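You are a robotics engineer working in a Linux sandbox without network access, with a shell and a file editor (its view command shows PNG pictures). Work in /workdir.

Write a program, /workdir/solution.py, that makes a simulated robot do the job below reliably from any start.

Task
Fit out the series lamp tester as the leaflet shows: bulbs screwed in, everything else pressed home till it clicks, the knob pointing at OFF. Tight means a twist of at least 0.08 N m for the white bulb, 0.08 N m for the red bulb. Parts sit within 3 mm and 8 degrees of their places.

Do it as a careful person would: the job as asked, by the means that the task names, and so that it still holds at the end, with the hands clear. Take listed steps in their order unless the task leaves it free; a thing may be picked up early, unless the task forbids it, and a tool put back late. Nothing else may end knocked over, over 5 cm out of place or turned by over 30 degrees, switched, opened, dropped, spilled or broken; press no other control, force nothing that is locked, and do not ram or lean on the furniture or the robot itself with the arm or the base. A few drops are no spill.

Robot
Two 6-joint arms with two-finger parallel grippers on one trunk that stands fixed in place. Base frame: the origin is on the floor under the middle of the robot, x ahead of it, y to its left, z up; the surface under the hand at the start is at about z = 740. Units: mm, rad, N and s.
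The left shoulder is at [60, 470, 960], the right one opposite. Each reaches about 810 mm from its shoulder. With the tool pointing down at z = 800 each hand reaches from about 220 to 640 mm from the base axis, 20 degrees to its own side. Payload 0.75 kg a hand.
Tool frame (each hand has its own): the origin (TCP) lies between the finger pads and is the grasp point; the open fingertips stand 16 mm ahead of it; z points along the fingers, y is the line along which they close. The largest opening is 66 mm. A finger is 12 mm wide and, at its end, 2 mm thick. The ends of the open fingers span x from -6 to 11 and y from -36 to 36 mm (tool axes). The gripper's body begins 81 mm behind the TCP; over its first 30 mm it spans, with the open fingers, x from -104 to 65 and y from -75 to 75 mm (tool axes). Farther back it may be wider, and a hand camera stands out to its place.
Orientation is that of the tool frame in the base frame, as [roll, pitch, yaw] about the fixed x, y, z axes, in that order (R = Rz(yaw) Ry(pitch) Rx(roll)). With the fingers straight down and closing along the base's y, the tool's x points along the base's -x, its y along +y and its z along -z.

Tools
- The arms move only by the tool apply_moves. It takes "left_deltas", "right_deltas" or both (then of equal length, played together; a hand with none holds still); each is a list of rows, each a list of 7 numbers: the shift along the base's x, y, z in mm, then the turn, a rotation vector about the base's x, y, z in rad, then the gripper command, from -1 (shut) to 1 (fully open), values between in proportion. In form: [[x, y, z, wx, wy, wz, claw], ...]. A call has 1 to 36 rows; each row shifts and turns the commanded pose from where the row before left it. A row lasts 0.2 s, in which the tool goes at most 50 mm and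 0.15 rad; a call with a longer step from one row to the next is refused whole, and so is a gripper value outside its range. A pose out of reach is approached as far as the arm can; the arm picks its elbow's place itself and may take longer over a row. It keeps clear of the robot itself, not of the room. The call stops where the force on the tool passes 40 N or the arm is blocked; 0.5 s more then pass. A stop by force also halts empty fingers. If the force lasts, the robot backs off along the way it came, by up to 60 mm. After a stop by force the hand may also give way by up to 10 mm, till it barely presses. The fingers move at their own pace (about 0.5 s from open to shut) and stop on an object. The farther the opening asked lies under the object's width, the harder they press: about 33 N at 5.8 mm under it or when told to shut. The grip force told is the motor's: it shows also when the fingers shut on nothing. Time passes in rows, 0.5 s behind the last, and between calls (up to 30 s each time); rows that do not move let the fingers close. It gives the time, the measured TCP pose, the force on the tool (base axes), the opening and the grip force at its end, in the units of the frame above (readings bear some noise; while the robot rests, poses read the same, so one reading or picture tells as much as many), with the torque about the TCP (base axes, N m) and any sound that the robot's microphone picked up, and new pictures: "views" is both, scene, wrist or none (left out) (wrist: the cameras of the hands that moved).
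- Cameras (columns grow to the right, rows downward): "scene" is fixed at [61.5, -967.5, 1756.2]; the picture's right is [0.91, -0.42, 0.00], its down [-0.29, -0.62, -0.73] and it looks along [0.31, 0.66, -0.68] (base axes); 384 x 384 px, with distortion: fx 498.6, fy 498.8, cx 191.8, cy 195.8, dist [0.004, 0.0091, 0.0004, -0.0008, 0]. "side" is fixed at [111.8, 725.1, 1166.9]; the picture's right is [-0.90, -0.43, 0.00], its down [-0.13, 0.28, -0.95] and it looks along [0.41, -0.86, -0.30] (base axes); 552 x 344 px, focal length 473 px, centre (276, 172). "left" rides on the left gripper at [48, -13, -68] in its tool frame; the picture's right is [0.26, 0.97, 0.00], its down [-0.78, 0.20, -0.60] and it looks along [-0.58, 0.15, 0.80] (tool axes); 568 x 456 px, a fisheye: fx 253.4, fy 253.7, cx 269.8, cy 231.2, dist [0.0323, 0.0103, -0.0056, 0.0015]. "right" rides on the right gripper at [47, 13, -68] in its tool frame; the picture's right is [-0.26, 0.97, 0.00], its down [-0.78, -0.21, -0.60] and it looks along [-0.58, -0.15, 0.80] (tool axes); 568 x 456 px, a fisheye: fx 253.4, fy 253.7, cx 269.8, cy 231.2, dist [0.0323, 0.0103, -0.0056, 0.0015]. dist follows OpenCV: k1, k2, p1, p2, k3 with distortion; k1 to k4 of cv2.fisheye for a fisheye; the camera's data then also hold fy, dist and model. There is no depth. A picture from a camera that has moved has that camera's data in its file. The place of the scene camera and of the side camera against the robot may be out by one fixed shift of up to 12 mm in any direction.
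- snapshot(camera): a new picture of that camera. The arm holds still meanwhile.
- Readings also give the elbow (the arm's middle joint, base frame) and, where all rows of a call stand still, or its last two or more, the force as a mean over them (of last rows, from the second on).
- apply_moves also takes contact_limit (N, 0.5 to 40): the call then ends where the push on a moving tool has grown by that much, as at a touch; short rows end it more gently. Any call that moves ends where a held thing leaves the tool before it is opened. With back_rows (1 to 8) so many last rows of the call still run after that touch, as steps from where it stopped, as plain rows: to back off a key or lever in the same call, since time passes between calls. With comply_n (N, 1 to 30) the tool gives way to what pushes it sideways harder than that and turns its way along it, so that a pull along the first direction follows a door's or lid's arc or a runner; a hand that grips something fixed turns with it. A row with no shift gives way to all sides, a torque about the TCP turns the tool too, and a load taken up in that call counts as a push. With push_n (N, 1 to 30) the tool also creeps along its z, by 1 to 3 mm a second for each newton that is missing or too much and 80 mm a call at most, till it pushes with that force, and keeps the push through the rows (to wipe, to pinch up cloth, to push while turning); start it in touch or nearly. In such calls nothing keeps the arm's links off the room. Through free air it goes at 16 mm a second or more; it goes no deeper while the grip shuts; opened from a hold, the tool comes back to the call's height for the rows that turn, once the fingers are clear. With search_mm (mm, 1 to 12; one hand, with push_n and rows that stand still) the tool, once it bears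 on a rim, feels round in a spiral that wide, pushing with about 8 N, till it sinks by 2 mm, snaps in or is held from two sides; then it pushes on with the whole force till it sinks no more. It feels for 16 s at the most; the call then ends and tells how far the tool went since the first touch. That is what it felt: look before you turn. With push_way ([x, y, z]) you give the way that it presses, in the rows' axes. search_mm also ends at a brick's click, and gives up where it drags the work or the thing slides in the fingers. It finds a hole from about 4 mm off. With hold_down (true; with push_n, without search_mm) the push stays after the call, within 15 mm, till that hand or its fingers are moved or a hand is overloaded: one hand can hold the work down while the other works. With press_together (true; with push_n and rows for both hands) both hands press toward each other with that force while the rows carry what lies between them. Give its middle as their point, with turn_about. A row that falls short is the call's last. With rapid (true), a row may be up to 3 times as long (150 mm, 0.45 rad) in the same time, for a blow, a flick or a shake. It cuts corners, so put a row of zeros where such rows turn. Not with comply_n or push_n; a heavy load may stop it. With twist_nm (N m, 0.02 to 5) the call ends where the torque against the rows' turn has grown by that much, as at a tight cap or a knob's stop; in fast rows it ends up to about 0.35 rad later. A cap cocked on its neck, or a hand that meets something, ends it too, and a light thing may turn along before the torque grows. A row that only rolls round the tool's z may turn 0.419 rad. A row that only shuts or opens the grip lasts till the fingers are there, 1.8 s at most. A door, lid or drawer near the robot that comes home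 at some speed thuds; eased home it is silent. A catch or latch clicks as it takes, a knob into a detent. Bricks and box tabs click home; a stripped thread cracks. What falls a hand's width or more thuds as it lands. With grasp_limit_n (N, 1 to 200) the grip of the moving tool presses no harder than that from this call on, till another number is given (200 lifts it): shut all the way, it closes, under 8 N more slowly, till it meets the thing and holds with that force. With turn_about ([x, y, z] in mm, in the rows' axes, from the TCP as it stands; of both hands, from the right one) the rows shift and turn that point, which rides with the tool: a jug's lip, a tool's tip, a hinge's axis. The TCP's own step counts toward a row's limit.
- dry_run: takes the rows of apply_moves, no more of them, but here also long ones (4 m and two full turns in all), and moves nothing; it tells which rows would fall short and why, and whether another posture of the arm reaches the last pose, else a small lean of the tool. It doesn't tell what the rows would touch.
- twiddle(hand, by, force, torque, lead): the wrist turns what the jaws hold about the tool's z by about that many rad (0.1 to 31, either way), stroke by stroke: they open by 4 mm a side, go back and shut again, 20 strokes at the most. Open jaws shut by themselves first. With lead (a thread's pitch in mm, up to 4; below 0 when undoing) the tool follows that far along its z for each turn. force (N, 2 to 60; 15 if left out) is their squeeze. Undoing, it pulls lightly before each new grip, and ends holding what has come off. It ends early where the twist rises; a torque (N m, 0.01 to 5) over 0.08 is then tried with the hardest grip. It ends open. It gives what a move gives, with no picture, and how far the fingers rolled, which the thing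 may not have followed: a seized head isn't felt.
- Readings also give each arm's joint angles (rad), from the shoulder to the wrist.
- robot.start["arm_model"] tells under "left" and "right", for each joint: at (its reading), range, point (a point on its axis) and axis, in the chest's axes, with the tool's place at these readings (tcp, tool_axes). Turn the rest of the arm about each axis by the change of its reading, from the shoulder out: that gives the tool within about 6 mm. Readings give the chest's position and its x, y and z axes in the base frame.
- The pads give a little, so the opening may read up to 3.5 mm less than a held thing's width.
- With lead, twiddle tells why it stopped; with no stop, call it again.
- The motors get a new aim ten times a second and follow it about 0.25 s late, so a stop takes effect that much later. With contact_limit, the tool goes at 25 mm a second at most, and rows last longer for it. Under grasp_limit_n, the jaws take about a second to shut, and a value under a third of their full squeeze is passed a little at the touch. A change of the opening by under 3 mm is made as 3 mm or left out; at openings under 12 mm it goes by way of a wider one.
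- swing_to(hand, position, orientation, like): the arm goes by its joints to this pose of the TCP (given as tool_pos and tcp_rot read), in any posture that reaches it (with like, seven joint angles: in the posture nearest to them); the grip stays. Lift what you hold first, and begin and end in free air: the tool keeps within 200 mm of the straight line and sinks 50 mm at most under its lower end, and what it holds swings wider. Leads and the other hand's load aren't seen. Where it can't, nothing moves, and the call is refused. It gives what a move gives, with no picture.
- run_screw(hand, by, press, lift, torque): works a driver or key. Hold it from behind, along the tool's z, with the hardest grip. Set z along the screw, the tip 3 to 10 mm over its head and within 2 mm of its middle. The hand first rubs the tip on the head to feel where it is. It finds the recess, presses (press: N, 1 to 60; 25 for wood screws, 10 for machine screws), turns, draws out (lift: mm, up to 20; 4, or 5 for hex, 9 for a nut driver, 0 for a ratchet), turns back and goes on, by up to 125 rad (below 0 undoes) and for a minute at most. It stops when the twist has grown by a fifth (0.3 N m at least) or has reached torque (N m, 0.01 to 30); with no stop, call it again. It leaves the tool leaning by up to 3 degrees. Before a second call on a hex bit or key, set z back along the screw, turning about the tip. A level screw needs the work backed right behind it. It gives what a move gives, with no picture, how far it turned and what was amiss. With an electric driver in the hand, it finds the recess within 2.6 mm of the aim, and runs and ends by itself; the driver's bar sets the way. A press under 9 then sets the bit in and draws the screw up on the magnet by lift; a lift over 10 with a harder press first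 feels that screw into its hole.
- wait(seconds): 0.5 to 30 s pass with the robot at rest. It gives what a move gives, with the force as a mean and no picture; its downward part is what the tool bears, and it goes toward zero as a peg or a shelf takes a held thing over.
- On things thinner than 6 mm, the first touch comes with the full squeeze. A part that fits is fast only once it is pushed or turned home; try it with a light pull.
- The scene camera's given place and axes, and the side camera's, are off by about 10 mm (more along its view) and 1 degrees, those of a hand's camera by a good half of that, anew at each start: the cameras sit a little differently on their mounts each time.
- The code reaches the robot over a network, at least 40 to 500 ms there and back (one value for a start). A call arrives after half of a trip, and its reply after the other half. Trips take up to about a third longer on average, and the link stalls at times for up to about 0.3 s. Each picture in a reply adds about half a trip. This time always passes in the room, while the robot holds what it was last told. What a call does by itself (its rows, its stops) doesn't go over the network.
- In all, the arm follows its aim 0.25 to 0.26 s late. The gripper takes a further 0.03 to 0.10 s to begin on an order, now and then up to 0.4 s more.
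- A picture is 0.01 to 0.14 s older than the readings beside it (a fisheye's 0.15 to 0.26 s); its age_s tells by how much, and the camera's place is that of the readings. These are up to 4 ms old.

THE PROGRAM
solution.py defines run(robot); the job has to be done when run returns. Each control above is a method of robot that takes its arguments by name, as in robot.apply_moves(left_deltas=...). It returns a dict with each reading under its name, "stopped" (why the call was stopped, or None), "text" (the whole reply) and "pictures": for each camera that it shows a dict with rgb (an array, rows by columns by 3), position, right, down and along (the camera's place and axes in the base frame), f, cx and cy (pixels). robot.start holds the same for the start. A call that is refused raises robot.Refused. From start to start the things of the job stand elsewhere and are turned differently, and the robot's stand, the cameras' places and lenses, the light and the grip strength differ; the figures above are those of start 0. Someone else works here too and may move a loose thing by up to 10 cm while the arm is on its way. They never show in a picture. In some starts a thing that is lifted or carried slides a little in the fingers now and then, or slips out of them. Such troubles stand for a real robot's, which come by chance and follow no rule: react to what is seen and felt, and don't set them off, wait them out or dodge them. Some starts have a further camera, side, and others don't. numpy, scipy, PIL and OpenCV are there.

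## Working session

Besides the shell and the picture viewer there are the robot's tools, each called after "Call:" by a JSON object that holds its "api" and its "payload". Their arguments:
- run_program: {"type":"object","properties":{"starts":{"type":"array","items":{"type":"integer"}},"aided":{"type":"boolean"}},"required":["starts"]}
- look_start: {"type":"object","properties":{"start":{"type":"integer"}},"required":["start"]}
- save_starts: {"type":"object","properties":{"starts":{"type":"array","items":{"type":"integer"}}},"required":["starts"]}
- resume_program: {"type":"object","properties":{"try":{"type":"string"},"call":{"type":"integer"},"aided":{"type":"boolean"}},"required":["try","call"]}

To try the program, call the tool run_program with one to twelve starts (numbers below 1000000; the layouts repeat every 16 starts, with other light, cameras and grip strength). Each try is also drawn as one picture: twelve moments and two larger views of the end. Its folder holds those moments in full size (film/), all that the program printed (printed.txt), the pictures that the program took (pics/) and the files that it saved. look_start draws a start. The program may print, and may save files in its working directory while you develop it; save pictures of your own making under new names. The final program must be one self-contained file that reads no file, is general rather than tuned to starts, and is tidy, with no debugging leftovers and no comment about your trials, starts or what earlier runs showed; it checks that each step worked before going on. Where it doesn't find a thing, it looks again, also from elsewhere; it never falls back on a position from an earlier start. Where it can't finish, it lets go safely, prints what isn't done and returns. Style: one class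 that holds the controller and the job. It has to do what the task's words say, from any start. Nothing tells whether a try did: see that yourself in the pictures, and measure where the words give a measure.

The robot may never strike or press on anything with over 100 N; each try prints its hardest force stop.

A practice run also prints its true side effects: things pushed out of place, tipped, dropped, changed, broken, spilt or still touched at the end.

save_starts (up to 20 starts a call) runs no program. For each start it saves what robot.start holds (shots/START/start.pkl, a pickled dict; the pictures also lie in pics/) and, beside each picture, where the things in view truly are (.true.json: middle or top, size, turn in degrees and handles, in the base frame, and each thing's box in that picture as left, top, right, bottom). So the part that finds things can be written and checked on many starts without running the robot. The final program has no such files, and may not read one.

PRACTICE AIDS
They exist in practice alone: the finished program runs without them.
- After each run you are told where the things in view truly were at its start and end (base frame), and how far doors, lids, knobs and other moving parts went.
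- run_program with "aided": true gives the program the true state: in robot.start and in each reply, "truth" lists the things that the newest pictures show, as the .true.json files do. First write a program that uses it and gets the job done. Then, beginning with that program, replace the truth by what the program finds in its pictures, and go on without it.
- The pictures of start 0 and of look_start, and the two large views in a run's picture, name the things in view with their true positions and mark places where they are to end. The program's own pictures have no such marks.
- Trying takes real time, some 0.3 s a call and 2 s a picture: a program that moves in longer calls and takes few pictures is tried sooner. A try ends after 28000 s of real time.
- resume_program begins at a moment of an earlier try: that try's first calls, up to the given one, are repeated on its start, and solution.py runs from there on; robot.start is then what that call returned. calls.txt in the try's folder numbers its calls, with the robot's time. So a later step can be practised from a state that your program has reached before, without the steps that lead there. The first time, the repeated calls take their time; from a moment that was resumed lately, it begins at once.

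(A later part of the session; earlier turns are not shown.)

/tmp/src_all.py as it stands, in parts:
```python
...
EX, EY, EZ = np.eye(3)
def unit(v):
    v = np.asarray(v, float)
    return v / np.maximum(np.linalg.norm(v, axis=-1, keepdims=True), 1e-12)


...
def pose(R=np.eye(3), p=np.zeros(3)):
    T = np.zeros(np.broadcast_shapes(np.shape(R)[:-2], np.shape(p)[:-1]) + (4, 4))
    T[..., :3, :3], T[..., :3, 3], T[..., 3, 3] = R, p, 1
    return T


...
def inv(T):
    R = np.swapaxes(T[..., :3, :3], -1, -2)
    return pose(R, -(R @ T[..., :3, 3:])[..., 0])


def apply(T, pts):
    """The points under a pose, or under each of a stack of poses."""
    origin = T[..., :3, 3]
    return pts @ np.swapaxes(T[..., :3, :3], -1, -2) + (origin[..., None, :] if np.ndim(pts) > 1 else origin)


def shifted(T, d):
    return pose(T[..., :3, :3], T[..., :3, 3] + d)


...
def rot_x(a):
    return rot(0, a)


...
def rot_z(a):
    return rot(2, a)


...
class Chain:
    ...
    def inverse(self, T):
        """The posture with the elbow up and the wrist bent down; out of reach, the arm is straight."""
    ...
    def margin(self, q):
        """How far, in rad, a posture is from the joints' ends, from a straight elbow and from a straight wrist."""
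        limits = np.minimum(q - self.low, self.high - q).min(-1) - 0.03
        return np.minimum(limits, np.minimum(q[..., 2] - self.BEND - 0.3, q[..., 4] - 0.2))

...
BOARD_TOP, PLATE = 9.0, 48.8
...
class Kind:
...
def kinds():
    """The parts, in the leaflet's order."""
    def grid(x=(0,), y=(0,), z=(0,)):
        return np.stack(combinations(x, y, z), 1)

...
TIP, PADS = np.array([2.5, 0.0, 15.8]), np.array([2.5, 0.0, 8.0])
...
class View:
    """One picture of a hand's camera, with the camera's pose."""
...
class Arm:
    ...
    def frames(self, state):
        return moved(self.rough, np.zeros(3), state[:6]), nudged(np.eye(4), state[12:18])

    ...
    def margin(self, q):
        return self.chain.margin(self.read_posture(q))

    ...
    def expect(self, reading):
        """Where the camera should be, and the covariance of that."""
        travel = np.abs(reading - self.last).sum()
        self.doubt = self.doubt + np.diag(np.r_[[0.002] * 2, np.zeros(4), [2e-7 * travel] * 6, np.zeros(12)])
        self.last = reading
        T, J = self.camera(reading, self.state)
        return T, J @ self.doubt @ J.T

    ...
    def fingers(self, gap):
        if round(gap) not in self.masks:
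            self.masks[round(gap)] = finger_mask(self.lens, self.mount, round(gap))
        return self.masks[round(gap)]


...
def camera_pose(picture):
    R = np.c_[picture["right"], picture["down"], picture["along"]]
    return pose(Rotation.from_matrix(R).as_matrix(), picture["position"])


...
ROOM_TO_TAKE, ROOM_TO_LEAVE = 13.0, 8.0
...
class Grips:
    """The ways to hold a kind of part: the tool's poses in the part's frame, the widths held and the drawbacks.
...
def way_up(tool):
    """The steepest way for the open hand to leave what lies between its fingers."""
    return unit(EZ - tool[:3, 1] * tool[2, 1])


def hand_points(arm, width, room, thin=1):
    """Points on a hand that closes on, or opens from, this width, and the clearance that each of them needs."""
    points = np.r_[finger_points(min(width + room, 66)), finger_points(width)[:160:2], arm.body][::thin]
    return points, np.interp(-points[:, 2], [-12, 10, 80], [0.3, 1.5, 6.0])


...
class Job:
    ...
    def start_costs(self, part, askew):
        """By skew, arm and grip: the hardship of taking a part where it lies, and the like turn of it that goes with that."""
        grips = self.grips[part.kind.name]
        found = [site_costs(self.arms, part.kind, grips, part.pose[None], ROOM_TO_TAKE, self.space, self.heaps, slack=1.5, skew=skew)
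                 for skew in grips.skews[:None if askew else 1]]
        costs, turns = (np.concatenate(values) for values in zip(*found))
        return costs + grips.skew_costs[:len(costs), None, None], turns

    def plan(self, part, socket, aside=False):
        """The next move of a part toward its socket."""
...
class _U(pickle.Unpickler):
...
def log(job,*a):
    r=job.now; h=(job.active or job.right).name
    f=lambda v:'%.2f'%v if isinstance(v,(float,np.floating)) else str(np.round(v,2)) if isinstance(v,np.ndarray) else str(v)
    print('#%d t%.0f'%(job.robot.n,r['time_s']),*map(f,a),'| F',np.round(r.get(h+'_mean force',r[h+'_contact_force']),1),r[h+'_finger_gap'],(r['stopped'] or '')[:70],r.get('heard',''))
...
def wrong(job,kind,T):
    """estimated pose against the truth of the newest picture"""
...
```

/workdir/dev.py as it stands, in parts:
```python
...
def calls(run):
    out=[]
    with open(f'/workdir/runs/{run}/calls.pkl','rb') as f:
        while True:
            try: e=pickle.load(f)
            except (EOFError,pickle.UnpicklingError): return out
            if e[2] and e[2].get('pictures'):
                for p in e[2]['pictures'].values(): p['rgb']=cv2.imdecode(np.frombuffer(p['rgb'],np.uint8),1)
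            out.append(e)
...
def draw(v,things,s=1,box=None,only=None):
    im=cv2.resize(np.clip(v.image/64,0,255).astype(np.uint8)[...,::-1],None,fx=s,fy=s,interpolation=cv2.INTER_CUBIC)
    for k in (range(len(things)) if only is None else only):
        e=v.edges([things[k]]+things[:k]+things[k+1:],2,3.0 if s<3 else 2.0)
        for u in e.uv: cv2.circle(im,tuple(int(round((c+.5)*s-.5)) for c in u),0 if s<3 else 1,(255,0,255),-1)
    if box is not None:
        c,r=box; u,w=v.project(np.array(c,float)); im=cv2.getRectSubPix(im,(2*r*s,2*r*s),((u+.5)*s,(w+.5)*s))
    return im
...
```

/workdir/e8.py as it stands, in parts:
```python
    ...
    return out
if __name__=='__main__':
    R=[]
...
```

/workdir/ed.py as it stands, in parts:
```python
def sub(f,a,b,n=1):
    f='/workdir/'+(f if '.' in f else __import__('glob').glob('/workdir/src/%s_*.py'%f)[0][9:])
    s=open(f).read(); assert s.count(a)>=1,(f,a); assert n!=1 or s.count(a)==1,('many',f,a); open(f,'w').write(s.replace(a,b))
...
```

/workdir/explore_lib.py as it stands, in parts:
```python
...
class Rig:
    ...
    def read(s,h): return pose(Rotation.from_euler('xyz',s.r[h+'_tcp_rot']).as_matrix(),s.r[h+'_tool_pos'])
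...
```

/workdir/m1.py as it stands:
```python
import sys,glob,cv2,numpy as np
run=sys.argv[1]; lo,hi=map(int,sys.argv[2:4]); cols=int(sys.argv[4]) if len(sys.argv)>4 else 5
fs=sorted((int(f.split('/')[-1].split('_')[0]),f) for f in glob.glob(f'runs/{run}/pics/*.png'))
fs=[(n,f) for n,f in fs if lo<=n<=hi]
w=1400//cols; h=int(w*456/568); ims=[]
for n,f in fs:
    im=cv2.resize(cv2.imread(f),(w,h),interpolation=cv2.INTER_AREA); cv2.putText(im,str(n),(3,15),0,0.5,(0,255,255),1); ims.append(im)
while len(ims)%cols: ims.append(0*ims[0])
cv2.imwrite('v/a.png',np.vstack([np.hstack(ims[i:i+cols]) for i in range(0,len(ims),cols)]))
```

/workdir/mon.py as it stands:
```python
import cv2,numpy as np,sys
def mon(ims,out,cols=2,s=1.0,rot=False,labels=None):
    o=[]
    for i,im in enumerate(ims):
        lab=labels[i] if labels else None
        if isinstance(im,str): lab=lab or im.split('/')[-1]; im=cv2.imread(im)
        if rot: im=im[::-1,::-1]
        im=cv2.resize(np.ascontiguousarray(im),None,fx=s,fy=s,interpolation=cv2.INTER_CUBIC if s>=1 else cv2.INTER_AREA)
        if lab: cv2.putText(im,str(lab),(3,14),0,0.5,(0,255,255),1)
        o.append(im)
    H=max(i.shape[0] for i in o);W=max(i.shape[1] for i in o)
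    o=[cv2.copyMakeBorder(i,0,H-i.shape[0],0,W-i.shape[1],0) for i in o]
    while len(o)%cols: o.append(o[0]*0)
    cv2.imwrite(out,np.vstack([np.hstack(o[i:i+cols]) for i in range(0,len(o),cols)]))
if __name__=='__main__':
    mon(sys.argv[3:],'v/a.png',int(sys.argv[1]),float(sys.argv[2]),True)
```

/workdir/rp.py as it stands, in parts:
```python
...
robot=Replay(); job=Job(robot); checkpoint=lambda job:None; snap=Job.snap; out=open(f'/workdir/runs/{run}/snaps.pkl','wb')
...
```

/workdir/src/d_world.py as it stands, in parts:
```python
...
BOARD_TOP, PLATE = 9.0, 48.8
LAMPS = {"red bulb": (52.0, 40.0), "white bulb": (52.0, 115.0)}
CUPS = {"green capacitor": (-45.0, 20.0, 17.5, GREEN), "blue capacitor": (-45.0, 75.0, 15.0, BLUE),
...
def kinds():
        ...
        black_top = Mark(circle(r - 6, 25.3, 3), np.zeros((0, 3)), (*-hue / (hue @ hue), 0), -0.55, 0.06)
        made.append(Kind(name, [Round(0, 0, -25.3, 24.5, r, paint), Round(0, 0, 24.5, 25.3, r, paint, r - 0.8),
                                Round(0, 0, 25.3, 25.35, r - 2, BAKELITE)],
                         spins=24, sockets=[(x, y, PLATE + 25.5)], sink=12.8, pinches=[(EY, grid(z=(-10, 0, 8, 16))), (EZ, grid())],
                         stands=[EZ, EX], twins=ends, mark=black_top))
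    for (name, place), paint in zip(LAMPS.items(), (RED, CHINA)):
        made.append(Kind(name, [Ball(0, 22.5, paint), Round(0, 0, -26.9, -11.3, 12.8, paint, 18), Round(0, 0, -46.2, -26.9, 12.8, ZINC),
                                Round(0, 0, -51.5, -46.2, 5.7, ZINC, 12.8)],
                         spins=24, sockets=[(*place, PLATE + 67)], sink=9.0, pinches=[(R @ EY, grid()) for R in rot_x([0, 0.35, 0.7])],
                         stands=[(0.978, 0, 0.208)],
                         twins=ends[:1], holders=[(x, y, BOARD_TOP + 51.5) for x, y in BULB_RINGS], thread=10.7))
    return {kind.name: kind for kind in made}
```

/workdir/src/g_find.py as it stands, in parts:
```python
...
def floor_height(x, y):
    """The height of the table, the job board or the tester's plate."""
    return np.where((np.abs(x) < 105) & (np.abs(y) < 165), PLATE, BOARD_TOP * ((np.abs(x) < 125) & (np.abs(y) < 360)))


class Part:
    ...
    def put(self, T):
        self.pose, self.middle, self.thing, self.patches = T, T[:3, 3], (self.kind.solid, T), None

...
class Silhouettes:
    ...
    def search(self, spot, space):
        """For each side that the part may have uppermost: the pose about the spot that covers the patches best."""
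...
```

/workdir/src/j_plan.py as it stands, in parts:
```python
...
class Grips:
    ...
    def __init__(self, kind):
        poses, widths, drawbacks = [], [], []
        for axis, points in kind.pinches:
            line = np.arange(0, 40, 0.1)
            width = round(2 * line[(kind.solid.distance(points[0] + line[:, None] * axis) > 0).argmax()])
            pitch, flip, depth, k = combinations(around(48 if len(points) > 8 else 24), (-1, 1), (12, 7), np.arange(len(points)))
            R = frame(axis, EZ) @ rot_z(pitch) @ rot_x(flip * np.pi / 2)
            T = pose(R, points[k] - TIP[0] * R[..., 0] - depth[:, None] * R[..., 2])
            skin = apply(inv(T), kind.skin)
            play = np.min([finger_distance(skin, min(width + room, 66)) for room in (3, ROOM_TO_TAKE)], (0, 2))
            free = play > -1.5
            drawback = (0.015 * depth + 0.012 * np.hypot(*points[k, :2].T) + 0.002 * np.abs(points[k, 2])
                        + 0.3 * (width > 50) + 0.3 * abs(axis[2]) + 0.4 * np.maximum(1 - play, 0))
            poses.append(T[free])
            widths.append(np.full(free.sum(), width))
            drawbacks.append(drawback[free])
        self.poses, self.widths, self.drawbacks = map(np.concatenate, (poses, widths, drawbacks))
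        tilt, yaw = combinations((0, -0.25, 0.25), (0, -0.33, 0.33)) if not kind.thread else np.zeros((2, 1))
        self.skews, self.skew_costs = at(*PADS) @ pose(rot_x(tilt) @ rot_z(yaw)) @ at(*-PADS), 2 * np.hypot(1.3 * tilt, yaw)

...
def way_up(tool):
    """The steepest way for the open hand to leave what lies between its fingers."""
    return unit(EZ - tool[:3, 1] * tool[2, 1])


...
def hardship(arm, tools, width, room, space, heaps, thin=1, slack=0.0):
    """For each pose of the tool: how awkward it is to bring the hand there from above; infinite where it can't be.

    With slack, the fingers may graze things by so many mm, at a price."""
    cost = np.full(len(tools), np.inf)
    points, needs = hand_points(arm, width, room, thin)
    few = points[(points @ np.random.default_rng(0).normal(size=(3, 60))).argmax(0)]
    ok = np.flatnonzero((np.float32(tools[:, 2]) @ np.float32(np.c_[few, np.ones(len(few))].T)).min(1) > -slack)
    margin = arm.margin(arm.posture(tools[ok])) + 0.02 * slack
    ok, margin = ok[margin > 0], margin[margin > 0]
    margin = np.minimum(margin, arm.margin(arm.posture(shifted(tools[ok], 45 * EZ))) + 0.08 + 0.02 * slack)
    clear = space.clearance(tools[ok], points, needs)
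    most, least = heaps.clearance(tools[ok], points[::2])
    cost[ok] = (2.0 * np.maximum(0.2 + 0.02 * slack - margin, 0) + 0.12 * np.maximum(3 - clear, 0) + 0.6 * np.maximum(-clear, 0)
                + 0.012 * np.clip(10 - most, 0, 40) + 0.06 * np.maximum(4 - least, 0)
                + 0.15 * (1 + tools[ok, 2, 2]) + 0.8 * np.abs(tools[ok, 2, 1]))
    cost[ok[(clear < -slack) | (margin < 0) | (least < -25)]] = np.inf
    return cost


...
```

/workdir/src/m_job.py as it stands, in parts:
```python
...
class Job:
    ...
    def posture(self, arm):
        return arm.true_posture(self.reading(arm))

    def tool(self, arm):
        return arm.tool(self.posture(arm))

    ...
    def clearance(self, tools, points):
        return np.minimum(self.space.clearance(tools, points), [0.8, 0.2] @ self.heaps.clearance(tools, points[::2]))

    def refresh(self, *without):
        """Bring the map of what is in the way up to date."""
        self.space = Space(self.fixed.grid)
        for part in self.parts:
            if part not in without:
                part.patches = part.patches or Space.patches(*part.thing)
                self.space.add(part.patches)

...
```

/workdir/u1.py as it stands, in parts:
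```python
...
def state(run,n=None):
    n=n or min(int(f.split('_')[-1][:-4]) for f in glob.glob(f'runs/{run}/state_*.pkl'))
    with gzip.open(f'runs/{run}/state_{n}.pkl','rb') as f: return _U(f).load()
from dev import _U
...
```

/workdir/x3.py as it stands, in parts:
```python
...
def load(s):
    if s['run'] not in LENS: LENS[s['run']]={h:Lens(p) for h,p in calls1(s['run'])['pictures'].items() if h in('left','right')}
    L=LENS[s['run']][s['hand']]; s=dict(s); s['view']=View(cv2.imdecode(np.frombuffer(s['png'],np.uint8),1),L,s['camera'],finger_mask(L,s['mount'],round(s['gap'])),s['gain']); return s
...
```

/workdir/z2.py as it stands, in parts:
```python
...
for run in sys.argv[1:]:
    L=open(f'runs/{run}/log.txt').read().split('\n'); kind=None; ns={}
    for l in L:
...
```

```bash
cd /workdir && cat > e14.py <<'EOF'
"""survey poses (first checkpoint) against the truth"""
from dev import *
import gzip
for run in sorted(glob.glob('runs/03[358]_start*')):
    st=sorted(int(f.split('_')[-1][:-4]) for f in glob.glob(run+'/state_*.pkl'))
    with gzip.open(f'{run}/state_{st[0]}.pkl','rb') as f: job=_U(f).load()
    truth={}; n=-1
    with open(run+'/calls.pkl','rb') as f:
        while n<st[0]:
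            e=pickle.load(f)
            if e[0]=='note': continue
            n+=1
            for t in e[2].get('truth') or []:
                if 'centre' in t: truth[t['name'],tuple(np.round(np.array(t['centre'])/8))]=t
    class R: pass
    job.robot=R(); job.robot.truth=list(truth.values()); out=[]
    for p in job.parts:
        s=wrong(job,p.kind,p.pose)
        import re
        v=list(map(float,re.findall(r'-?\d+\.?\d*',s)))
        if len(v)<5 or np.abs(v[:3]).max()>4 or min(abs(v[3]-v[4]),abs(180-v[3]-v[4]))>15:
            near=min(np.linalg.norm(p.middle-o.middle) for o in job.parts if o is not p)
            out.append(f'{p.kind.name[:5]}{"*"*p.inspected} {re.sub(" +"," ",s)} d{near:.0f}')
    print(run[5:],len(job.parts),'; '.join(out))
EOF
python3 e14.py; python3 - <<'EOF'
import glob,re,numpy as np
F=[]
for f in glob.glob('/workdir/runs/0[23]*_start*/log.txt'):
    for l in open(f):
        if 'at the grip' in l:
            m=re.search(r'grip \[(.*?)\].*F \[(.*?)\]',l); F.append([*map(float,m[1].split()),*map(float,m[2].split())]+[f.split('/')[3]+l[:5]])
A=np.array([f[:6] for f in F]); print(len(A),np.percentile(A[:,5],[1,50,90,97,99,100]))
for f in F:
    if f[5]>7.5 or abs(f[2])>3: print(f)
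EOF
```

```text
760 [-3.2    1.4    2.2    2.6    3.382 13.   ]
[-0.08, -1.71, -3.27, 1.3, 0.6, 1.5, '025_start43#89 t']
[3.76, 0.67, 8.78, 0.9, -0.5, -1.3, '033_start63#317 ']
[-0.74, -1.48, 3.51, -0.9, -3.4, 13.0, '033_start62#378 ']
[1.68, -0.06, 3.75, -0.4, 0.6, -1.9, '035_start66#671 ']
[-1.44, -0.23, -4.88, 2.9, 1.3, 3.5, '024_start33#524 ']
[9.33, 13.04, 30.78, 1.8, 0.8, 1.5, '038_start91#261 ']
[1.27, -1.69, 1.61, -5.8, -4.4, 8.6, '038_start91#356 ']
[-1.74, 1.13, -3.37, 1.4, 1.1, 1.1, '035_start67#410 ']Traceback (most recent call last):
  File "/workdir/e14.py", line 6, in <module>
    with gzip.open(f'{run}/state_{st[0]}.pkl','rb') as f: job=_U(f).load()
                                                              ^^
NameError: name '_U' is not defined
```

```bash
cd /workdir && sed -i 's/^from dev import \*/from dev import *\nfrom dev import _U/' e14.py && python3 e14.py 2>&1 | cut -c1-260
```

```text
033_start56 12 link (err [ 5. -11. -7.] tilt 60/119) d67
033_start57 12 
033_start60 12 
033_start61 12 
033_start62 12 fuse (err [-6. -0. -2.] tilt 9/38) d87
033_start63 12 
033_start74 12 
033_start75 12 
035_start64 12 
035_start65 12 
035_start66 12 
035_start67 12 lens (err [-0. -1. 1.] tilt 12/139) d96
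035_start68 12 fuse (err [-8. -2. -3.] tilt 20/64) d62
035_start69 12 knob (err [-0. -2. -3.] tilt 5/23 yaw -120/-122) d59
035_start70 12 
035_start71 12 
038_start107 12 
038_start91 12 
```

```bash
cd /workdir && cat > e15.py <<'EOF'
"""e15.py RUN n,n: pictures of calls with the parts of the last checkpoint drawn in"""
from dev import *
from dev import _U
import gzip
run='runs/'+sys.argv[1]; ns=list(map(int,sys.argv[2].split(',')))
st=max(k for k in (int(f.split('_')[-1][:-4]) for f in glob.glob(run+'/state_*.pkl')) if k<ns[0])
with gzip.open(f'{run}/state_{st}.pkl','rb') as f: job=_U(f).load()
n=-1; ims=[]
with open(run+'/calls.pkl','rb') as f:
    while n<max(ns):
        e=pickle.load(f)
        if e[0]=='note': continue
        n+=1
        if n in ns:
            (h,p),=e[2]['pictures'].items(); arm=getattr(job,h); rgb=cv2.imdecode(np.frombuffer(p['rgb'],np.uint8),1)
            q=arm.chain.inverse(camera_pose(p)@inv(arm.given_mount))
            v=View(rgb,arm.lens,arm.expect(q)[0],arm.fingers(e[2].get(h+'_finger_gap',66)),arm.gain)
            ims.append(draw(v,[x.thing for x in job.parts]+job.fixtures,1,only=range(len(job.parts))))
cv2.imwrite('v/a.png',np.hstack(ims))
EOF
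python3 e15.py 038_start91 250,253,266
```

```text
(no output)
```

View /workdir/v/a.png

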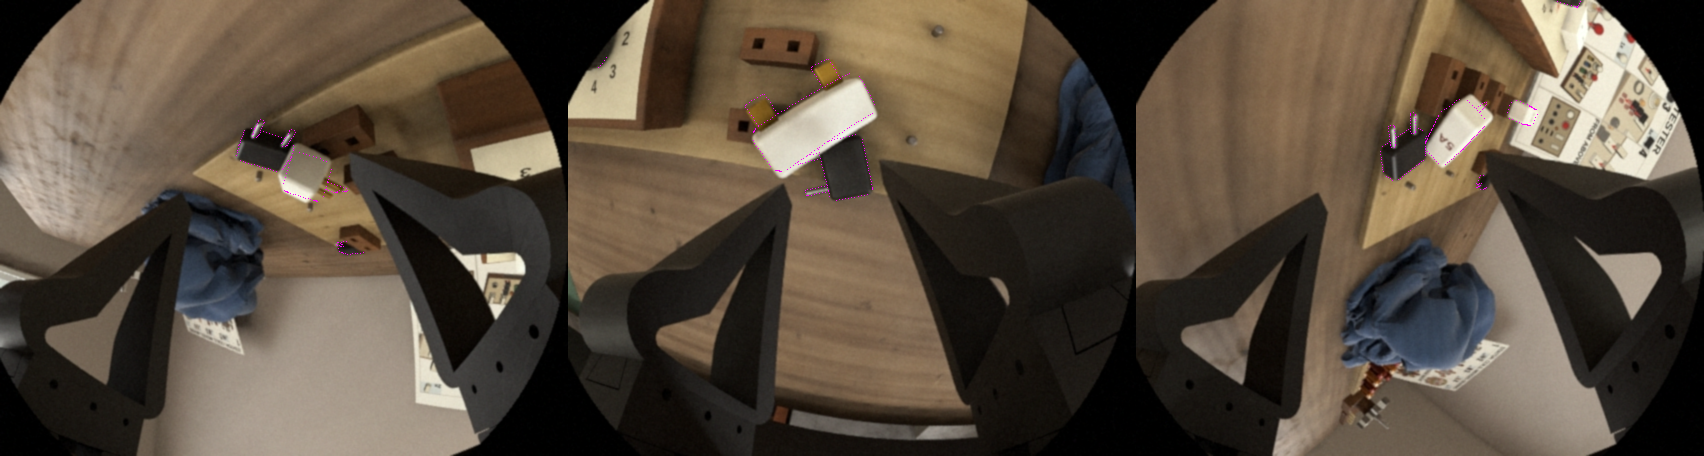

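```bash
cd /workdir && for f in runs/02[456]_start*/log.txt runs/03[0358]_start*/log.txt; do grep -B2 "TROUBLE it slipped" $f | sed -E 's/ +/ /g; s/\[ /[/g; s/ \]/]/g; s/ t[0-9]+ / /; s/stopped in row ([0-9]+).*/STOP\1/' | cut -c1-110 | sed "s|^|${f:5:11} |" | grep -v "^.\{12\}--"; done; cat runs/02[456]_start*/log.txt runs/03[0358]_start*/log.txt | grep -o "TROUBLE[^|]*" | sort | uniq -c | sort -rn; ls runs/02[456]_start*/log.txt runs/03[0358]_start*/log.txt | wc -l
```

```text
024_start39 #587 at the grip [0.32 0.81 -0.35] 0.00 | F [-3.9 0.3 1.] 57.5 
024_start39 #588 gap 42.80 45 | F [-3.5 0.4 1.1] 42.8 
024_start39 #589 TROUBLE it slipped out of the fingers | F [1.8 -0.2 -2.2] 0.0 STOP7
025_start34 #510 gap 58.80 56 | F [2.6 -1. 3.4] 58.8 
025_start34 #512 in hand [2.82 -0.2 -7.3 -0. 0.32 -0.] 0.55 (err [2. 0. 9.] tilt 103/87) | F [-0.4 0.1 -3.2] 58.8 
025_start34 #513 TROUBLE it slipped out of the fingers | F [-2.5 0.7 -0.7] 0.0 STOP21
033_start57 #427 at the grip [0.47 -1.36 0.42] 0.01 | F [0.2 -0.3 1.3] 47.9 
033_start57 #428 gap 33.30 35 | F [-1.8 3. 3.4] 33.3 
033_start57 #429 TROUBLE it slipped out of the fingers | F [0.4 -0.2 -1.9] 0.0 STOP6
033_start60 #596 gap 42.80 45 | F [3.2 -0. 3.4] 42.8 
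033_start60 #598 in hand [-1.94 0.26 0.51 -0. 0. -0.] 0.53 (err [-0. -0. -1.] tilt 79/78) | F [0.4 0.3 -2.4] 42.8 
033_start60 #599 TROUBLE it slipped out of the fingers | F [5.4 0.4 0.1] 0.0 STOP5
035_start70 #406 at the grip [-0.23 -0.87 0.78] 0.00 | F [-1.7 0.6 -2.3] 48.0 
035_start70 #407 gap 33.30 35 | F [-1.2 0.5 -0.1] 33.3 
035_start70 #408 TROUBLE it slipped out of the fingers | F [-0.9 -1.3 1.1] 0.0 STOP5
     16 TROUBLE it didn't find its socket 
     12 TROUBLE the fingers did not close on it 
     11 TROUBLE it is no longer where it was 
     10 TROUBLE it was not found 
      8 TROUBLE it doesn't click home 
      6 TROUBLE: put down anyhow 
      6 TROUBLE no free way 
      5 TROUBLE it slipped out of the fingers 
      5 TROUBLE it doesn't sit in its place 
      3 TROUBLE the tester is not where it was 
      2 TROUBLE there is no way to take it 
      2 TROUBLE the fingers did not get round it 
      2 TROUBLE out of reach 
      1 TROUBLE it doesn't go down its thread 
46
```

```bash
cd /workdir && cat ed.py | head -20; cat > e16.py <<'EOF'
"""the red bulb against the leaflet's corner"""
from dev import *
from dev import _U
import gzip
def load(run,name):
    n=None
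    lines=open(f'runs/{run}/log.txt').read().split('\n')
    k=[i for i,l in enumerate(lines) if l.startswith('== '+name)][0]
    n=int(lines[k-1].split()[1])
    with gzip.open(f'runs/{run}/state_{n}.pkl','rb') as f: job=_U(f).load()
    new=kinds()
    for key,kind in job.kinds.items(): kind.pinches=new[key].pinches
    job.grips={name:Grips(kind) for name,kind in job.kinds.items()}
    return job
if __name__=='__main__':
  for run in ('038_start91','038_start107'):
    job=load(run,'red bulb'); kind=job.kinds['red bulb']; part=[p for p in job.parts if p.kind is kind][0]
    print(part.pose.round(2), len(job.grips['red bulb'].poses))
    mid=(kind.top+kind.foot)/2
    for az in (-0.6,-0.3,0,0.3,0.6):
        T=pose(rot_z(az+np.pi))@kind.stands[0]
        if T[0,2]<0: T=pose(rot_z(np.pi))@T
        c=apply(T,mid*EZ); T=shifted(T,np.array([753-561,243-86,0])-c*[1,1,0]); part.put(T)
        t=time.time(); plan=job.plan(part,kind.sockets[0])
        print(az,T[:3,3],T[:3,2],'cost %.2f'%plan.cost,(T@plan.held)[:3,2],apply(plan.held,PADS),'heap',job.heaps.clearance(T[None],kind.skin).ravel(),'%.1fs'%(time.time()-t))
EOF
python3 e16.py; python3 m1.py 037_start91 703 715 4
```

```text
def sub(f,a,b,n=1):
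    f='/workdir/'+(f if '.' in f else __import__('glob').glob('/workdir/src/%s_*.py'%f)[0][9:])
    s=open(f).read(); assert s.count(a)>=1,(f,a); assert n!=1 or s.count(a)==1,('many',f,a); open(f,'w').write(s.replace(a,b))
def between(f,a,b,new):
    """replace from the start of a up to (not including) b; b=None: to the end"""
    f='/workdir/'+(f if '.' in f else __import__('glob').glob('/workdir/src/%s_*.py'%f)[0][9:])
    s=open(f).read(); assert s.count(a)==1,(f,a,s.count(a)); i=s.index(a); j=len(s) if b is None else s.index(b,i+1); open(f,'w').write(s[:i]+new+s[j:])
[[ -0.17   0.07   0.98 203.01]
 [  0.29  -0.95   0.11 219.01]
 [  0.94   0.3    0.15  21.23]
 [  0.     0.     0.     1.  ]] 258
-0.6 [200.03 168.74  22.38] [0.55 0.81 0.21] cost inf [-0.12 -0.17  0.98] [-4. -0.  0.] heap [-10.5  -6.4] 0.3s
-0.3 [196.2  170.59  22.38] [0.29 0.93 0.21] cost inf [-0.06 -0.2   0.98] [-4. -0.  0.] heap [-16.3  -12.15] 0.3s
0 [192.   171.22  22.38] [0.   0.98 0.21] cost inf [ 0.   -0.21  0.98] [-4. -0.  0.] heap [-17.5 -16.3] 0.3s
0.3 [196.2  143.41  22.38] [ 0.29 -0.93  0.21] cost inf [-0.06  0.2   0.98] [-4. -0.  0.] heap [-17.5  -12.15] 0.3s
0.6 [200.03 145.26  22.38] [ 0.55 -0.81  0.21] cost inf [-0.12  0.17  0.98] [-4. -0.  0.] heap [-16.3  -12.15] 0.3s
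[[ -0.19   0.02   0.98 203.31]
 [  0.52  -0.85   0.12 219.16]
 [  0.83   0.53   0.16  21.16]
 [  0.     0.     0.     1.  ]] 258
-0.6 [200.03 168.74  22.38] [0.55 0.81 0.21] cost inf [-0.12 -0.17  0.98] [-4. -0.  0.] heap [-8.62 -6.4 ] 0.3s
-0.3 [196.2  170.59  22.38] [0.29 0.93 0.21] cost inf [-0.06 -0.2   0.98] [-4. -0.  0.] heap [-12.15 -10.5 ] 0.3s
0 [192.   171.22  22.38] [0.   0.98 0.21] cost inf [ 0.   -0.21  0.98] [-4. -0.  0.] heap [-18.64 -16.3 ] 0.3s
0.3 [196.2  143.41  22.38] [ 0.29 -0.93  0.21] cost inf [-0.06  0.2   0.98] [-4. -0.  0.] heap [-18.64 -12.15] 0.3s
0.6 [200.03 145.26  22.38] [ 0.55 -0.81  0.21] cost inf [-0.12  0.17  0.98] [-4. -0.  0.] heap [-17.5  -12.15] 0.3s
```

View /workdir/v/a.png

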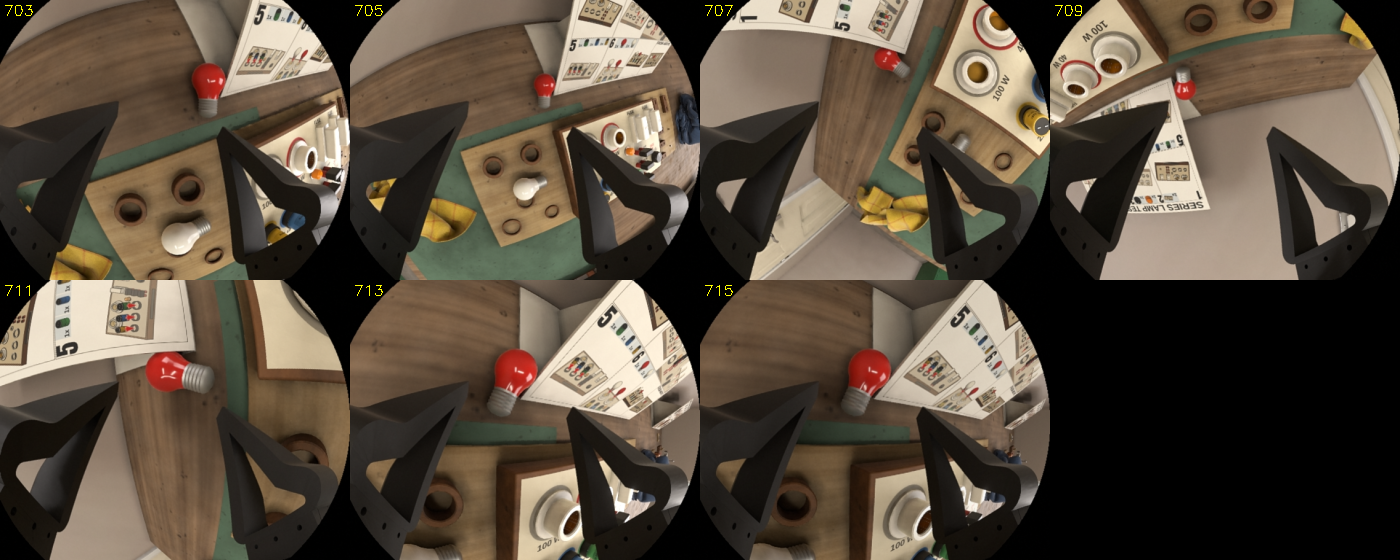

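```bash
cd /workdir && sed -i 's/T=pose(rot_z(az+np.pi))@kind.stands\[0\]/T=pose(rot_z(az+np.pi\/2))@kind.stands[0]/' e16.py && echo before && python3 e16.py | grep cost | cut -c1-150 && python3 - <<'EOF'
from ed import *
sub('d','''spins=24, sockets=[(*place, PLATE + 67)], sink=9.0, pinches=[(R @ EY, grid()) for R in rot_x([0, 0.35, 0.7])],
                         stands=[(0.978, 0, 0.208)],
''','''spins=24, sockets=[(*place, PLATE + 67)], sink=9.0, stands=[(0.978, 0, 0.208)],
                         pinches=[(R @ EY, grid()) for R in rot_x([0, 0.35, 0.7])] + [(EY, grid(z=(-38,)))],
''')
sub('j','''0.012 * np.hypot(*points[k, :2].T) + 0.002 * np.abs(points[k, 2])
''','''0.012 * np.hypot(*points[k, :2].T) + np.interp(np.abs(points[k, 2]), (0, 20, 40), (0, 0.04, 1.5))
''')
sub('j','''    return unit(EZ - tool[:3, 1] * tool[2, 1])''','''    return unit(EZ - tool[..., :3, 1] * tool[..., 2:3, 1])''')
sub('j','''    clear = space.clearance(tools[ok], points, needs)
''','''    tips, up = points[points[:, 2] > TIP[2] - 4], way_up(tools[ok])
    clear = np.min([space.clearance(tools[ok], points, needs)] + [space.clearance(shifted(tools[ok], h * up), tips) for h in (12, 24, 36)], 0)
''')
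EOF
echo after; python3 e16.py | cut -c1-150
```

```text
before
-0.6 [203.74 148.97  22.38] [ 0.81 -0.55  0.21] cost inf [-0.17  0.12  0.98] [-4. -0.  0.] heap [-16.3  -12.15] 0.3s
-0.3 [205.59 152.8   22.38] [ 0.93 -0.29  0.21] cost inf [-0.2   0.06  0.98] [-4. -0.  0.] heap [-10.5  -6.4] 0.3s
0 [206.22 157.    22.38] [ 0.98 -0.    0.21] cost inf [-0.21 -0.    0.98] [-4. -0.  0.] heap [-10.5  -3.5] 0.3s
0.3 [205.59 161.2   22.38] [0.93 0.29 0.21] cost inf [-0.2  -0.06  0.98] [-4. -0.  0.] heap [-3.5 -3.5] 0.3s
0.6 [203.74 165.03  22.38] [0.81 0.55 0.21] cost inf [-0.17 -0.12  0.98] [-4. -0.  0.] heap [-3.5 -3.5] 0.3s
-0.6 [203.74 148.97  22.38] [ 0.81 -0.55  0.21] cost inf [-0.17  0.12  0.98] [-4. -0.  0.] heap [-17.5  -12.15] 0.3s
-0.3 [205.59 152.8   22.38] [ 0.93 -0.29  0.21] cost inf [-0.2   0.06  0.98] [-4. -0.  0.] heap [-10.5  -6.4] 0.3s
0 [206.22 157.    22.38] [ 0.98 -0.    0.21] cost inf [-0.21 -0.    0.98] [-4. -0.  0.] heap [-8.62 -3.5 ] 0.3s
0.3 [205.59 161.2   22.38] [0.93 0.29 0.21] cost inf [-0.2  -0.06  0.98] [-4. -0.  0.] heap [-3.5 -3.5] 0.4s
0.6 [203.74 165.03  22.38] [0.81 0.55 0.21] cost inf [-0.17 -0.12  0.98] [-4. -0.  0.] heap [-3.5 -3.5] 0.3s
after
[[ -0.17   0.07   0.98 203.01]
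 [  0.29  -0.95   0.11 219.01]
 [  0.94   0.3    0.15  21.23]
 [  0.     0.     0.     1.  ]] 334
-0.6 [203.74 148.97  22.38] [ 0.81 -0.55  0.21] cost inf [-0.17  0.12  0.98] [-4. -0.  0.] heap [-16.3  -12.15] 0.5s
-0.3 [205.59 152.8   22.38] [ 0.93 -0.29  0.21] cost inf [-0.2   0.06  0.98] [-4. -0.  0.] heap [-10.5  -6.4] 0.5s
0 [206.22 157.    22.38] [ 0.98 -0.    0.21] cost inf [-0.21 -0.    0.98] [-4. -0.  0.] heap [-10.5  -3.5] 0.5s
0.3 [205.59 161.2   22.38] [0.93 0.29 0.21] cost inf [-0.2  -0.06  0.98] [-4. -0.  0.] heap [-3.5 -3.5] 0.5s
0.6 [203.74 165.03  22.38] [0.81 0.55 0.21] cost inf [-0.17 -0.12  0.98] [-4. -0.  0.] heap [-3.5 -3.5] 0.5s
[[ -0.19   0.02   0.98 203.31]
 [  0.52  -0.85   0.12 219.16]
 [  0.83   0.53   0.16  21.16]
 [  0.     0.     0.     1.  ]] 334
-0.6 [203.74 148.97  22.38] [ 0.81 -0.55  0.21] cost inf [-0.17  0.12  0.98] [-4. -0.  0.] heap [-17.5  -12.15] 0.5s
-0.3 [205.59 152.8   22.38] [ 0.93 -0.29  0.21] cost inf [-0.2   0.06  0.98] [-4. -0.  0.] heap [-10.5  -6.4] 0.5s
0 [206.22 157.    22.38] [ 0.98 -0.    0.21] cost inf [-0.21 -0.    0.98] [-4. -0.  0.] heap [-8.62 -3.5 ] 0.6s
0.3 [205.59 161.2   22.38] [0.93 0.29 0.21] cost inf [-0.2  -0.06  0.98] [-4. -0.  0.] heap [-3.5 -3.5] 0.5s
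0.6 [203.74 165.03  22.38] [0.81 0.55 0.21] cost inf [-0.17 -0.12  0.98] [-4. -0.  0.] heap [-3.5 -3.5] 0.5s
```

```bash
cd /workdir && cat > e17.py <<'EOF'
from e16 import *
job=load('038_start91','red bulb'); kind=job.kinds['red bulb']; part=[p for p in job.parts if p.kind is kind][0]
T=pose(rot_z(np.pi/2))@kind.stands[0]; mid=(kind.top+kind.foot)/2
T=shifted(T,np.array([753-561,243-86,0])-apply(T,mid*EZ)*[1,1,0]); part.put(T); job.refresh(part)
g=job.grips['red bulb']; arm=job.left
for w in np.unique(g.widths):
    tools=(T@kind.spins@g.poses[g.widths==w,None]).reshape(-1,4,4)
    points,needs=hand_points(arm,w,ROOM_TO_TAKE)
    m=arm.margin(arm.posture(tools)); cl=job.space.clearance(tools,points,needs); most,least=job.heaps.clearance(tools,points[::2])
    print(w,len(tools),'reach',(m>-0.03).sum(),'clear',(cl>-1.5).sum(),'both',((m>-.03)&(cl>-1.5)).sum())
    ok=np.flatnonzero(cl>-1.5)
    for k in ok[np.argsort(-m[ok])[:5]]: print('  z',tools[k,:3,2],'y',tools[k,:3,1],'m %.2f cl %.1f heap %.0f %.0f'%(m[k],cl[k],most[k],least[k]),arm.posture(tools[k]))
    ok=np.flatnonzero(m>-0.03)
    for k in ok[np.argsort(-cl[ok])[:5]]: print('  Z',tools[k,:3,2],'y',tools[k,:3,1],'m %.2f cl %.1f heap %.0f %.0f'%(m[k],cl[k],most[k],least[k]),arm.posture(tools[k]))
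print(np.linalg.norm(apply(arm.frames(arm.state)[0],arm.chain.shoulder)-part.middle),arm.chain.low,arm.chain.high)
EOF
python3 e17.py
```

```text
26 1824 reach 0 clear 162 both 0
  z [-0.18  0.5  -0.85] y [0.1  0.87 0.49] m -0.29 cl -0.4 heap -75 -46 [ 0.43  1.4   0.2  -0.42  1.92  0.29]
  z [-0.2   0.26 -0.94] y [0.05 0.97 0.25] m -0.29 cl 4.2 heap -68 -28 [ 0.37  1.37  0.2  -0.18  1.85  0.3 ]
  z [-0.21  0.   -0.98] y [0. 1. 0.] m -0.29 cl 9.5 heap -41 -6 [0.3  1.36 0.2  0.06 1.77 0.29]
  z [-0.2  -0.26 -0.94] y [-0.05  0.97 -0.25] m -0.29 cl 4.2 heap -18 -4 [0.24 1.37 0.2  0.3  1.7  0.27]
  z [-0.18 -0.5  -0.85] y [-0.1   0.87 -0.49] m -0.29 cl -0.4 heap -4 4 [0.17 1.4  0.2  0.55 1.64 0.23]
45 6192 reach 323 clear 626 both 1
  z [ 0.52 -0.42 -0.74] y [-0.28 -0.91  0.31] m -0.02 cl 4.4 heap 4 12 [0.25 1.21 0.65 0.49 0.65 2.89]
  z [ 0.52 -0.42 -0.74] y [-0.28 -0.91  0.31] m -0.05 cl -0.2 heap -4 6 [0.25 1.24 0.6  0.47 0.67 2.91]
  z [ 0.51 -0.33 -0.79] y [-0.47  0.66 -0.58] m -0.10 cl 0.4 heap 4 12 [0.28 1.28 0.45 0.26 0.78 0.83]
  z [ 0.5  -0.24 -0.83] y [-0.34 -0.94  0.07] m -0.11 cl -0.1 heap -4 6 [0.31 1.3  0.4  0.12 0.85 3.07]
  z [-0.2   0.26 -0.94] y [-0.59  0.74  0.33] m -0.29 cl 3.7 heap -41 -12 [ 0.38  1.37  0.2  -0.18  1.85  1.01]
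  Z [ 0.52 -0.42 -0.74] y [-0.28 -0.91  0.31] m -0.02 cl 4.4 heap 4 12 [0.25 1.21 0.65 0.49 0.65 2.89]
  Z [ 0.55 -0.56 -0.62] y [ 0.24  0.81 -0.53] m -0.03 cl -2.0 heap 6 14 [ 0.2   1.22  0.72  0.93  0.6  -0.5 ]
  Z [ 0.56 -0.35 -0.75] y [-0.1   0.87 -0.49] m -0.01 cl -3.1 heap -4 9 [0.27 1.2  0.67 0.35 0.59 0.3 ]
  Z [ 0.56 -0.35 -0.75] y [-0.1   0.87 -0.49] m -0.01 cl -3.1 heap -4 9 [0.27 1.2  0.67 0.35 0.59 0.3 ]
  Z [ 0.68 -0.14 -0.72] y [-0.47  0.66 -0.58] m 0.05 cl -4.0 heap 4 12 [ 0.36  1.14  0.8  -0.23  0.44  1.29]
749.160433322209 [-3.05 -1.82  0.03 -3.05 -1.83 -3.05] [3.05 1.22 3.11 3.05 2.2  3.05]
```

```bash
cd /workdir && sed -i 's/T=pose(rot_z(np.pi\/2))@kind.stands\[0\]; mid/T=pose(rot_z(-np.pi\/2))@kind.stands[0]; print(T[:3,2]); mid/' e17.py && python3 e17.py
```

```text
[0.98 0.   0.21]
26 1824 reach 98 clear 134 both 0
  z [ 0.43 -0.48 -0.76] y [-0.1  -0.87  0.49] m -0.09 cl -1.1 heap 6 14 [0.23 1.28 0.52 0.55 0.82 3.09]
  z [ 0.43 -0.48 -0.76] y [-0.1  -0.87  0.49] m -0.09 cl -1.1 heap 6 14 [0.23 1.28 0.52 0.55 0.82 3.09]
  z [ 0.43 -0.48 -0.76] y [ 0.1   0.87 -0.49] m -0.16 cl -1.1 heap 6 14 [0.22 1.34 0.38 0.52 0.88 0.  ]
  z [ 0.43 -0.48 -0.76] y [ 0.1   0.87 -0.49] m -0.16 cl -1.1 heap 6 14 [0.22 1.34 0.38 0.52 0.88 0.  ]
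  z [ 0.45 -0.25 -0.86] y [-0.05 -0.97  0.25] m -0.20 cl 3.4 heap 4 6 [ 0.31  1.36  0.29  0.14  0.96 -2.89]
  Z [ 0.62 -0.61 -0.49] y [ 0.15  0.71 -0.69] m 0.01 cl -14.0 heap 9 14 [ 0.19  1.17  0.94  1.47  0.52 -0.86]
  Z [ 0.62 -0.61 -0.49] y [ 0.15  0.71 -0.69] m 0.01 cl -14.0 heap 9 14 [ 0.19  1.17  0.94  1.47  0.52 -0.86]
  Z [ 0.65 -0.43 -0.63] y [-0.1  -0.87  0.49] m 0.08 cl -15.0 heap 6 14 [0.26 1.11 0.99 0.99 0.32 2.64]
  Z [ 0.65 -0.43 -0.63] y [-0.1  -0.87  0.49] m 0.08 cl -15.0 heap 6 14 [0.26 1.11 0.99 0.99 0.32 2.64]
  Z [ 0.65 -0.43 -0.63] y [ 0.1   0.87 -0.49] m 0.07 cl -15.8 heap 6 9 [ 0.26  1.11  0.96  0.93  0.33 -0.44]
45 6192 reach 6 clear 787 both 0
  z [ 0.62 -0.39 -0.68] y [ 0.39  0.91 -0.17] m -0.17 cl 2.0 heap -6 4 [ 0.26  1.36  0.38  0.39  0.63 -0.31]
  z [ 0.6  -0.58 -0.55] y [ 0.43  0.81 -0.39] m -0.21 cl 3.5 heap -4 6 [ 0.19  1.4   0.39  0.89  0.65 -0.65]
  z [-0.59 -0.26 -0.76] y [-0.79 -0.    0.61] m -0.29 cl -0.7 heap -10 4 [0.21 1.41 0.2  0.44 2.09 1.97]
  z [-0.5  -0.15 -0.85] y [-0.77 -0.38  0.51] m -0.29 cl 2.7 heap -18 10 [0.24 1.38 0.2  0.3  2.02 2.31]
  z [-0.49  0.04 -0.87] y [-0.74 -0.54  0.39] m -0.29 cl 5.2 heap -32 4 [0.29 1.38 0.2  0.11 2.07 2.44]
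  Z [ 0.8  -0.24 -0.55] y [0.34 0.94 0.07] m -0.02 cl -7.0 heap -12 -6 [ 0.33  1.2   0.79 -0.11  0.15  0.04]
  Z [ 0.78 -0.42 -0.47] y [ 0.39  0.91 -0.17] m -0.03 cl -8.7 heap -6 4 [ 0.26  1.21  0.84  1.53  0.21 -1.45]
  Z [ 0.91 -0.14 -0.38] y [-0.2   0.66 -0.72] m -0.03 cl -22.4 heap -4 6 [ 0.37  1.22  0.91 -2.27  0.25 -3.03]
  Z [ 0.91 -0.16 -0.38] y [0.28 0.91 0.31] m -0.03 cl -24.1 heap -12 -9 [ 0.37  1.22  0.91 -2.33  0.24  2.07]
  Z [ 0.8  -0.14 -0.58] y [ 0.24 -0.81  0.53] m -0.03 cl -25.0 heap -10 4 [ 0.37  1.22  0.76 -0.59  0.25 -1.75]
775.2851210526281 [-3.05 -1.82  0.03 -3.05 -1.83 -3.05] [3.05 1.22 3.11 3.05 2.2  3.05]
```

```bash
cd /workdir && cat > e18.py <<'EOF'
import glob,re,numpy as np,collections
grips=collections.defaultdict(list)
for f in sorted(glob.glob('runs/02[456]_start*/log.txt')+glob.glob('runs/03[0358]_start*/log.txt')):
    cur=None; ev=[]
    for l in open(f):
        m=re.search(r'plan (\w+(?: bulb)?).*?(left|right) \[(.*?)\]',l)
        if m: kind,z=m[1],list(map(float,m[3].split())); cur=None
        m=re.search(r'^#(\d+) t(\d+) gap ([\d.]+) (\d+)',l)
        if m: cur=dict(kind=kind,z=z,gap=float(m[3]),w=int(m[4]),n=int(m[1]),k=0,slip=0); grips[kind,cur['w']].append(cur)
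        m=re.search(r'in hand \[(.*?)\]',l)
        if m and cur:
            d=np.array(list(map(float,m[1].split()))); cur['k']+=1
            if np.linalg.norm(d[:3])>3.5 or np.linalg.norm(d[3:])>0.13 and cur['kind'] not in('red bulb','white bulb'): ev.append('%s%d/%d:%.0f,%.2f'%(cur['kind'][:3],cur['w'],cur['k'],np.linalg.norm(d[:3]),np.linalg.norm(d[3:])))
        if 'slipped' in l and cur: cur['slip']=1; ev.append('SLIP %s%d'%(cur['kind'][:3],cur['w']))
    if ev: print(f[5:16],' '.join(ev))
for k,v in sorted(grips.items()):
    g=np.array([c['gap'] for c in v]); print(k,len(v),np.percentile(g,[10,30,50,70,90]).round(1),[c['gap'] for c in v if c['slip']])
EOF
python3 e18.py
```

```text
024_start39 SLIP red45
025_start34 lin33/4:3,0.22 lin33/2:8,0.07 fus56/1:8,0.32 SLIP fus56 gre35/1:4,0.02
025_start35 len18/2:3,0.17 len18/4:4,0.07 len18/1:4,0.02 lin24/1:5,0.14 yel25/1:11,0.49 yel25/4:4,0.09
025_start36 len18/3:1,0.15 fus56/1:7,0.01
025_start38 fus56/1:7,0.12
025_start40 lin33/5:2,0.19 fus56/1:5,0.27
025_start41 len18/3:6,0.09 len18/4:4,0.30 len18/5:5,0.20
025_start42 kno31/1:1,0.15
026_start43 lin33/2:1,0.26
026_start44 lin33/1:7,0.15 fus56/2:5,0.10 blu30/2:11,0.52
026_start46 lin33/3:10,0.55 lin33/4:9,0.43
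026_start58 kno31/1:1,0.13 yel25/3:4,0.03
026_start59 lin33/2:4,0.25
030_start48 kno31/1:1,0.13
030_start51 fus56/1:4,0.02
030_start52 kno31/5:6,0.07 lin33/1:8,0.66 fus56/1:2,0.22
030_start53 lin33/2:4,0.04 fus56/1:1,0.20
030_start54 lin33/2:4,0.08
033_start56 lin33/1:3,0.24
033_start57 SLIP gre35
033_start60 len18/1:7,0.05 SLIP red45 red45/2:6,0.03
033_start61 yel25/2:8,0.17
033_start62 len18/2:7,0.25
033_start63 len18/4:1,0.34 lin33/1:7,0.01 fus22/1:4,0.06
033_start75 lin33/1:2,0.36
035_start64 kno31/1:2,0.16
035_start66 fus56/1:1,0.42
035_start68 lin33/1:5,0.21
035_start70 fus56/2:3,0.15 SLIP gre35
035_start71 fus56/2:4,0.03
038_start10 lin33/2:3,0.32 fus22/3:5,0.06 fus22/4:6,0.02
038_start91 lin24/2:4,0.08 fus22/2:4,0.03
('blue', 30) 46 [28.2 28.4 28.4 28.5 28.6] []
('fuse', 22) 76 [20.9 20.9 21.  21.1 21.2] []
('fuse', 56) 83 [54.8 54.9 54.9 55.  55.7] [58.8]
('green', 35) 53 [33.2 33.3 33.3 33.5 33.6] [33.3, 33.3]
('knob', 31) 52 [29.7 30.  30.1 30.4 30.8] []
('lens', 18) 68 [16.6 16.6 16.8 16.8 17. ] []
('link', 13) 7 [11.8 11.9 11.9 11.9 12. ] []
('link', 24) 25 [22.8 22.9 23.  23.2 24.7] []
('link', 33) 169 [31.8 31.9 31.9 32.  32.6] []
('red bulb', 45) 59 [41.8 42.3 42.6 42.9 43.3] [42.8, 42.8]
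('white bulb', 45) 48 [41.9 42.1 42.4 42.8 43.4] []
('yellow', 25) 49 [23.4 23.4 23.4 23.5 23.6] []
```

```bash
cd /workdir && cat > e19.py <<'EOF'
"""share of displaced parts that can't be taken"""
from e16 import *
rng=np.random.default_rng(0); import collections
res=collections.defaultdict(list)
for run in sys.argv[1:]:
  for name in ('lens','link','fuse','green','red bulb','white bulb'):
    job=load(run,name); kind=[k for k in job.kinds.values() if k.name.startswith(name)][0]
    for part in [p for p in job.parts if p.kind is kind and p.socket is None]:
        home=part.pose; job.refresh(part); n=0
        for _ in range(200):
            a,r=rng.uniform(0,2*np.pi),100*np.sqrt(rng.uniform())
            xy=home[:2,3]+r*np.array([np.cos(a),np.sin(a)]); z=float(floor_height(*xy))
            T=pose(rot_z(rng.uniform(0,2*np.pi)),[*xy,z])@kind.stands[rng.integers(len(kind.stands))]
            S=apply(T,kind.skin)
            if z==PLATE or (floor_height(S[:,0],S[:,1])!=z).any() or job.space.clearance(T[None],kind.skin)[0]<-0.8 or job.heaps.clearance(T[None],kind.skin)[1,0]<0 or xy[0]<-270: continue
            part.put(T); c=job.start_costs(part,False)[0]
            if not np.isfinite(c.min()): c=job.start_costs(part,True)[0]
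            g=job.grips[kind.name]; globe=g.widths>40 if kind.thread else g.widths>0
            res[name].append((c.min(),c[...,globe].min(),*xy)); n+=1
            if n==(16 if kind.thread else 4): break
        part.put(home)
for k,v in res.items():
    v=np.array(v); bad=~np.isfinite(v[:,0]); print(k,len(v),'no way',bad.sum(),'without cap',(~np.isfinite(v[:,1])).sum(),v[bad,2:].round().astype(int).tolist()[:14])
EOF
(python3 e19.py 035_start64 035_start65 035_start66 035_start67 035_start68 038_start91 > v/a.txt &  python3 e19.py 035_start70 035_start71 033_start56 033_start57 033_start74 033_start63 > v/b.txt; wait); cat v/a.txt v/b.txt
```

```text
lens 24 no way 0 without cap 0 []
link 72 no way 0 without cap 0 []
fuse 48 no way 3 without cap 3 [[252, -221], [241, -345], [206, -261]]
green 24 no way 0 without cap 0 []
red bulb 96 no way 13 without cap 14 [[149, 238], [157, 231], [316, 353], [321, 375], [312, 434], [272, 275], [283, 245], [264, 228], [263, 254], [264, 281], [212, 190], [281, 186], [220, 202]]
white bulb 96 no way 1 without cap 1 [[316, 271]]
lens 24 no way 0 without cap 0 []
link 72 no way 2 without cap 2 [[229, -283], [239, -336]]
fuse 48 no way 1 without cap 1 [[177, -263]]
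green 24 no way 0 without cap 0 []
red bulb 96 no way 6 without cap 6 [[248, 263], [186, 202], [227, 255], [192, 207], [239, 245], [238, 225]]
white bulb 96 no way 5 without cap 6 [[205, 262], [206, 270], [240, 241], [272, 239], [256, 239]]
```

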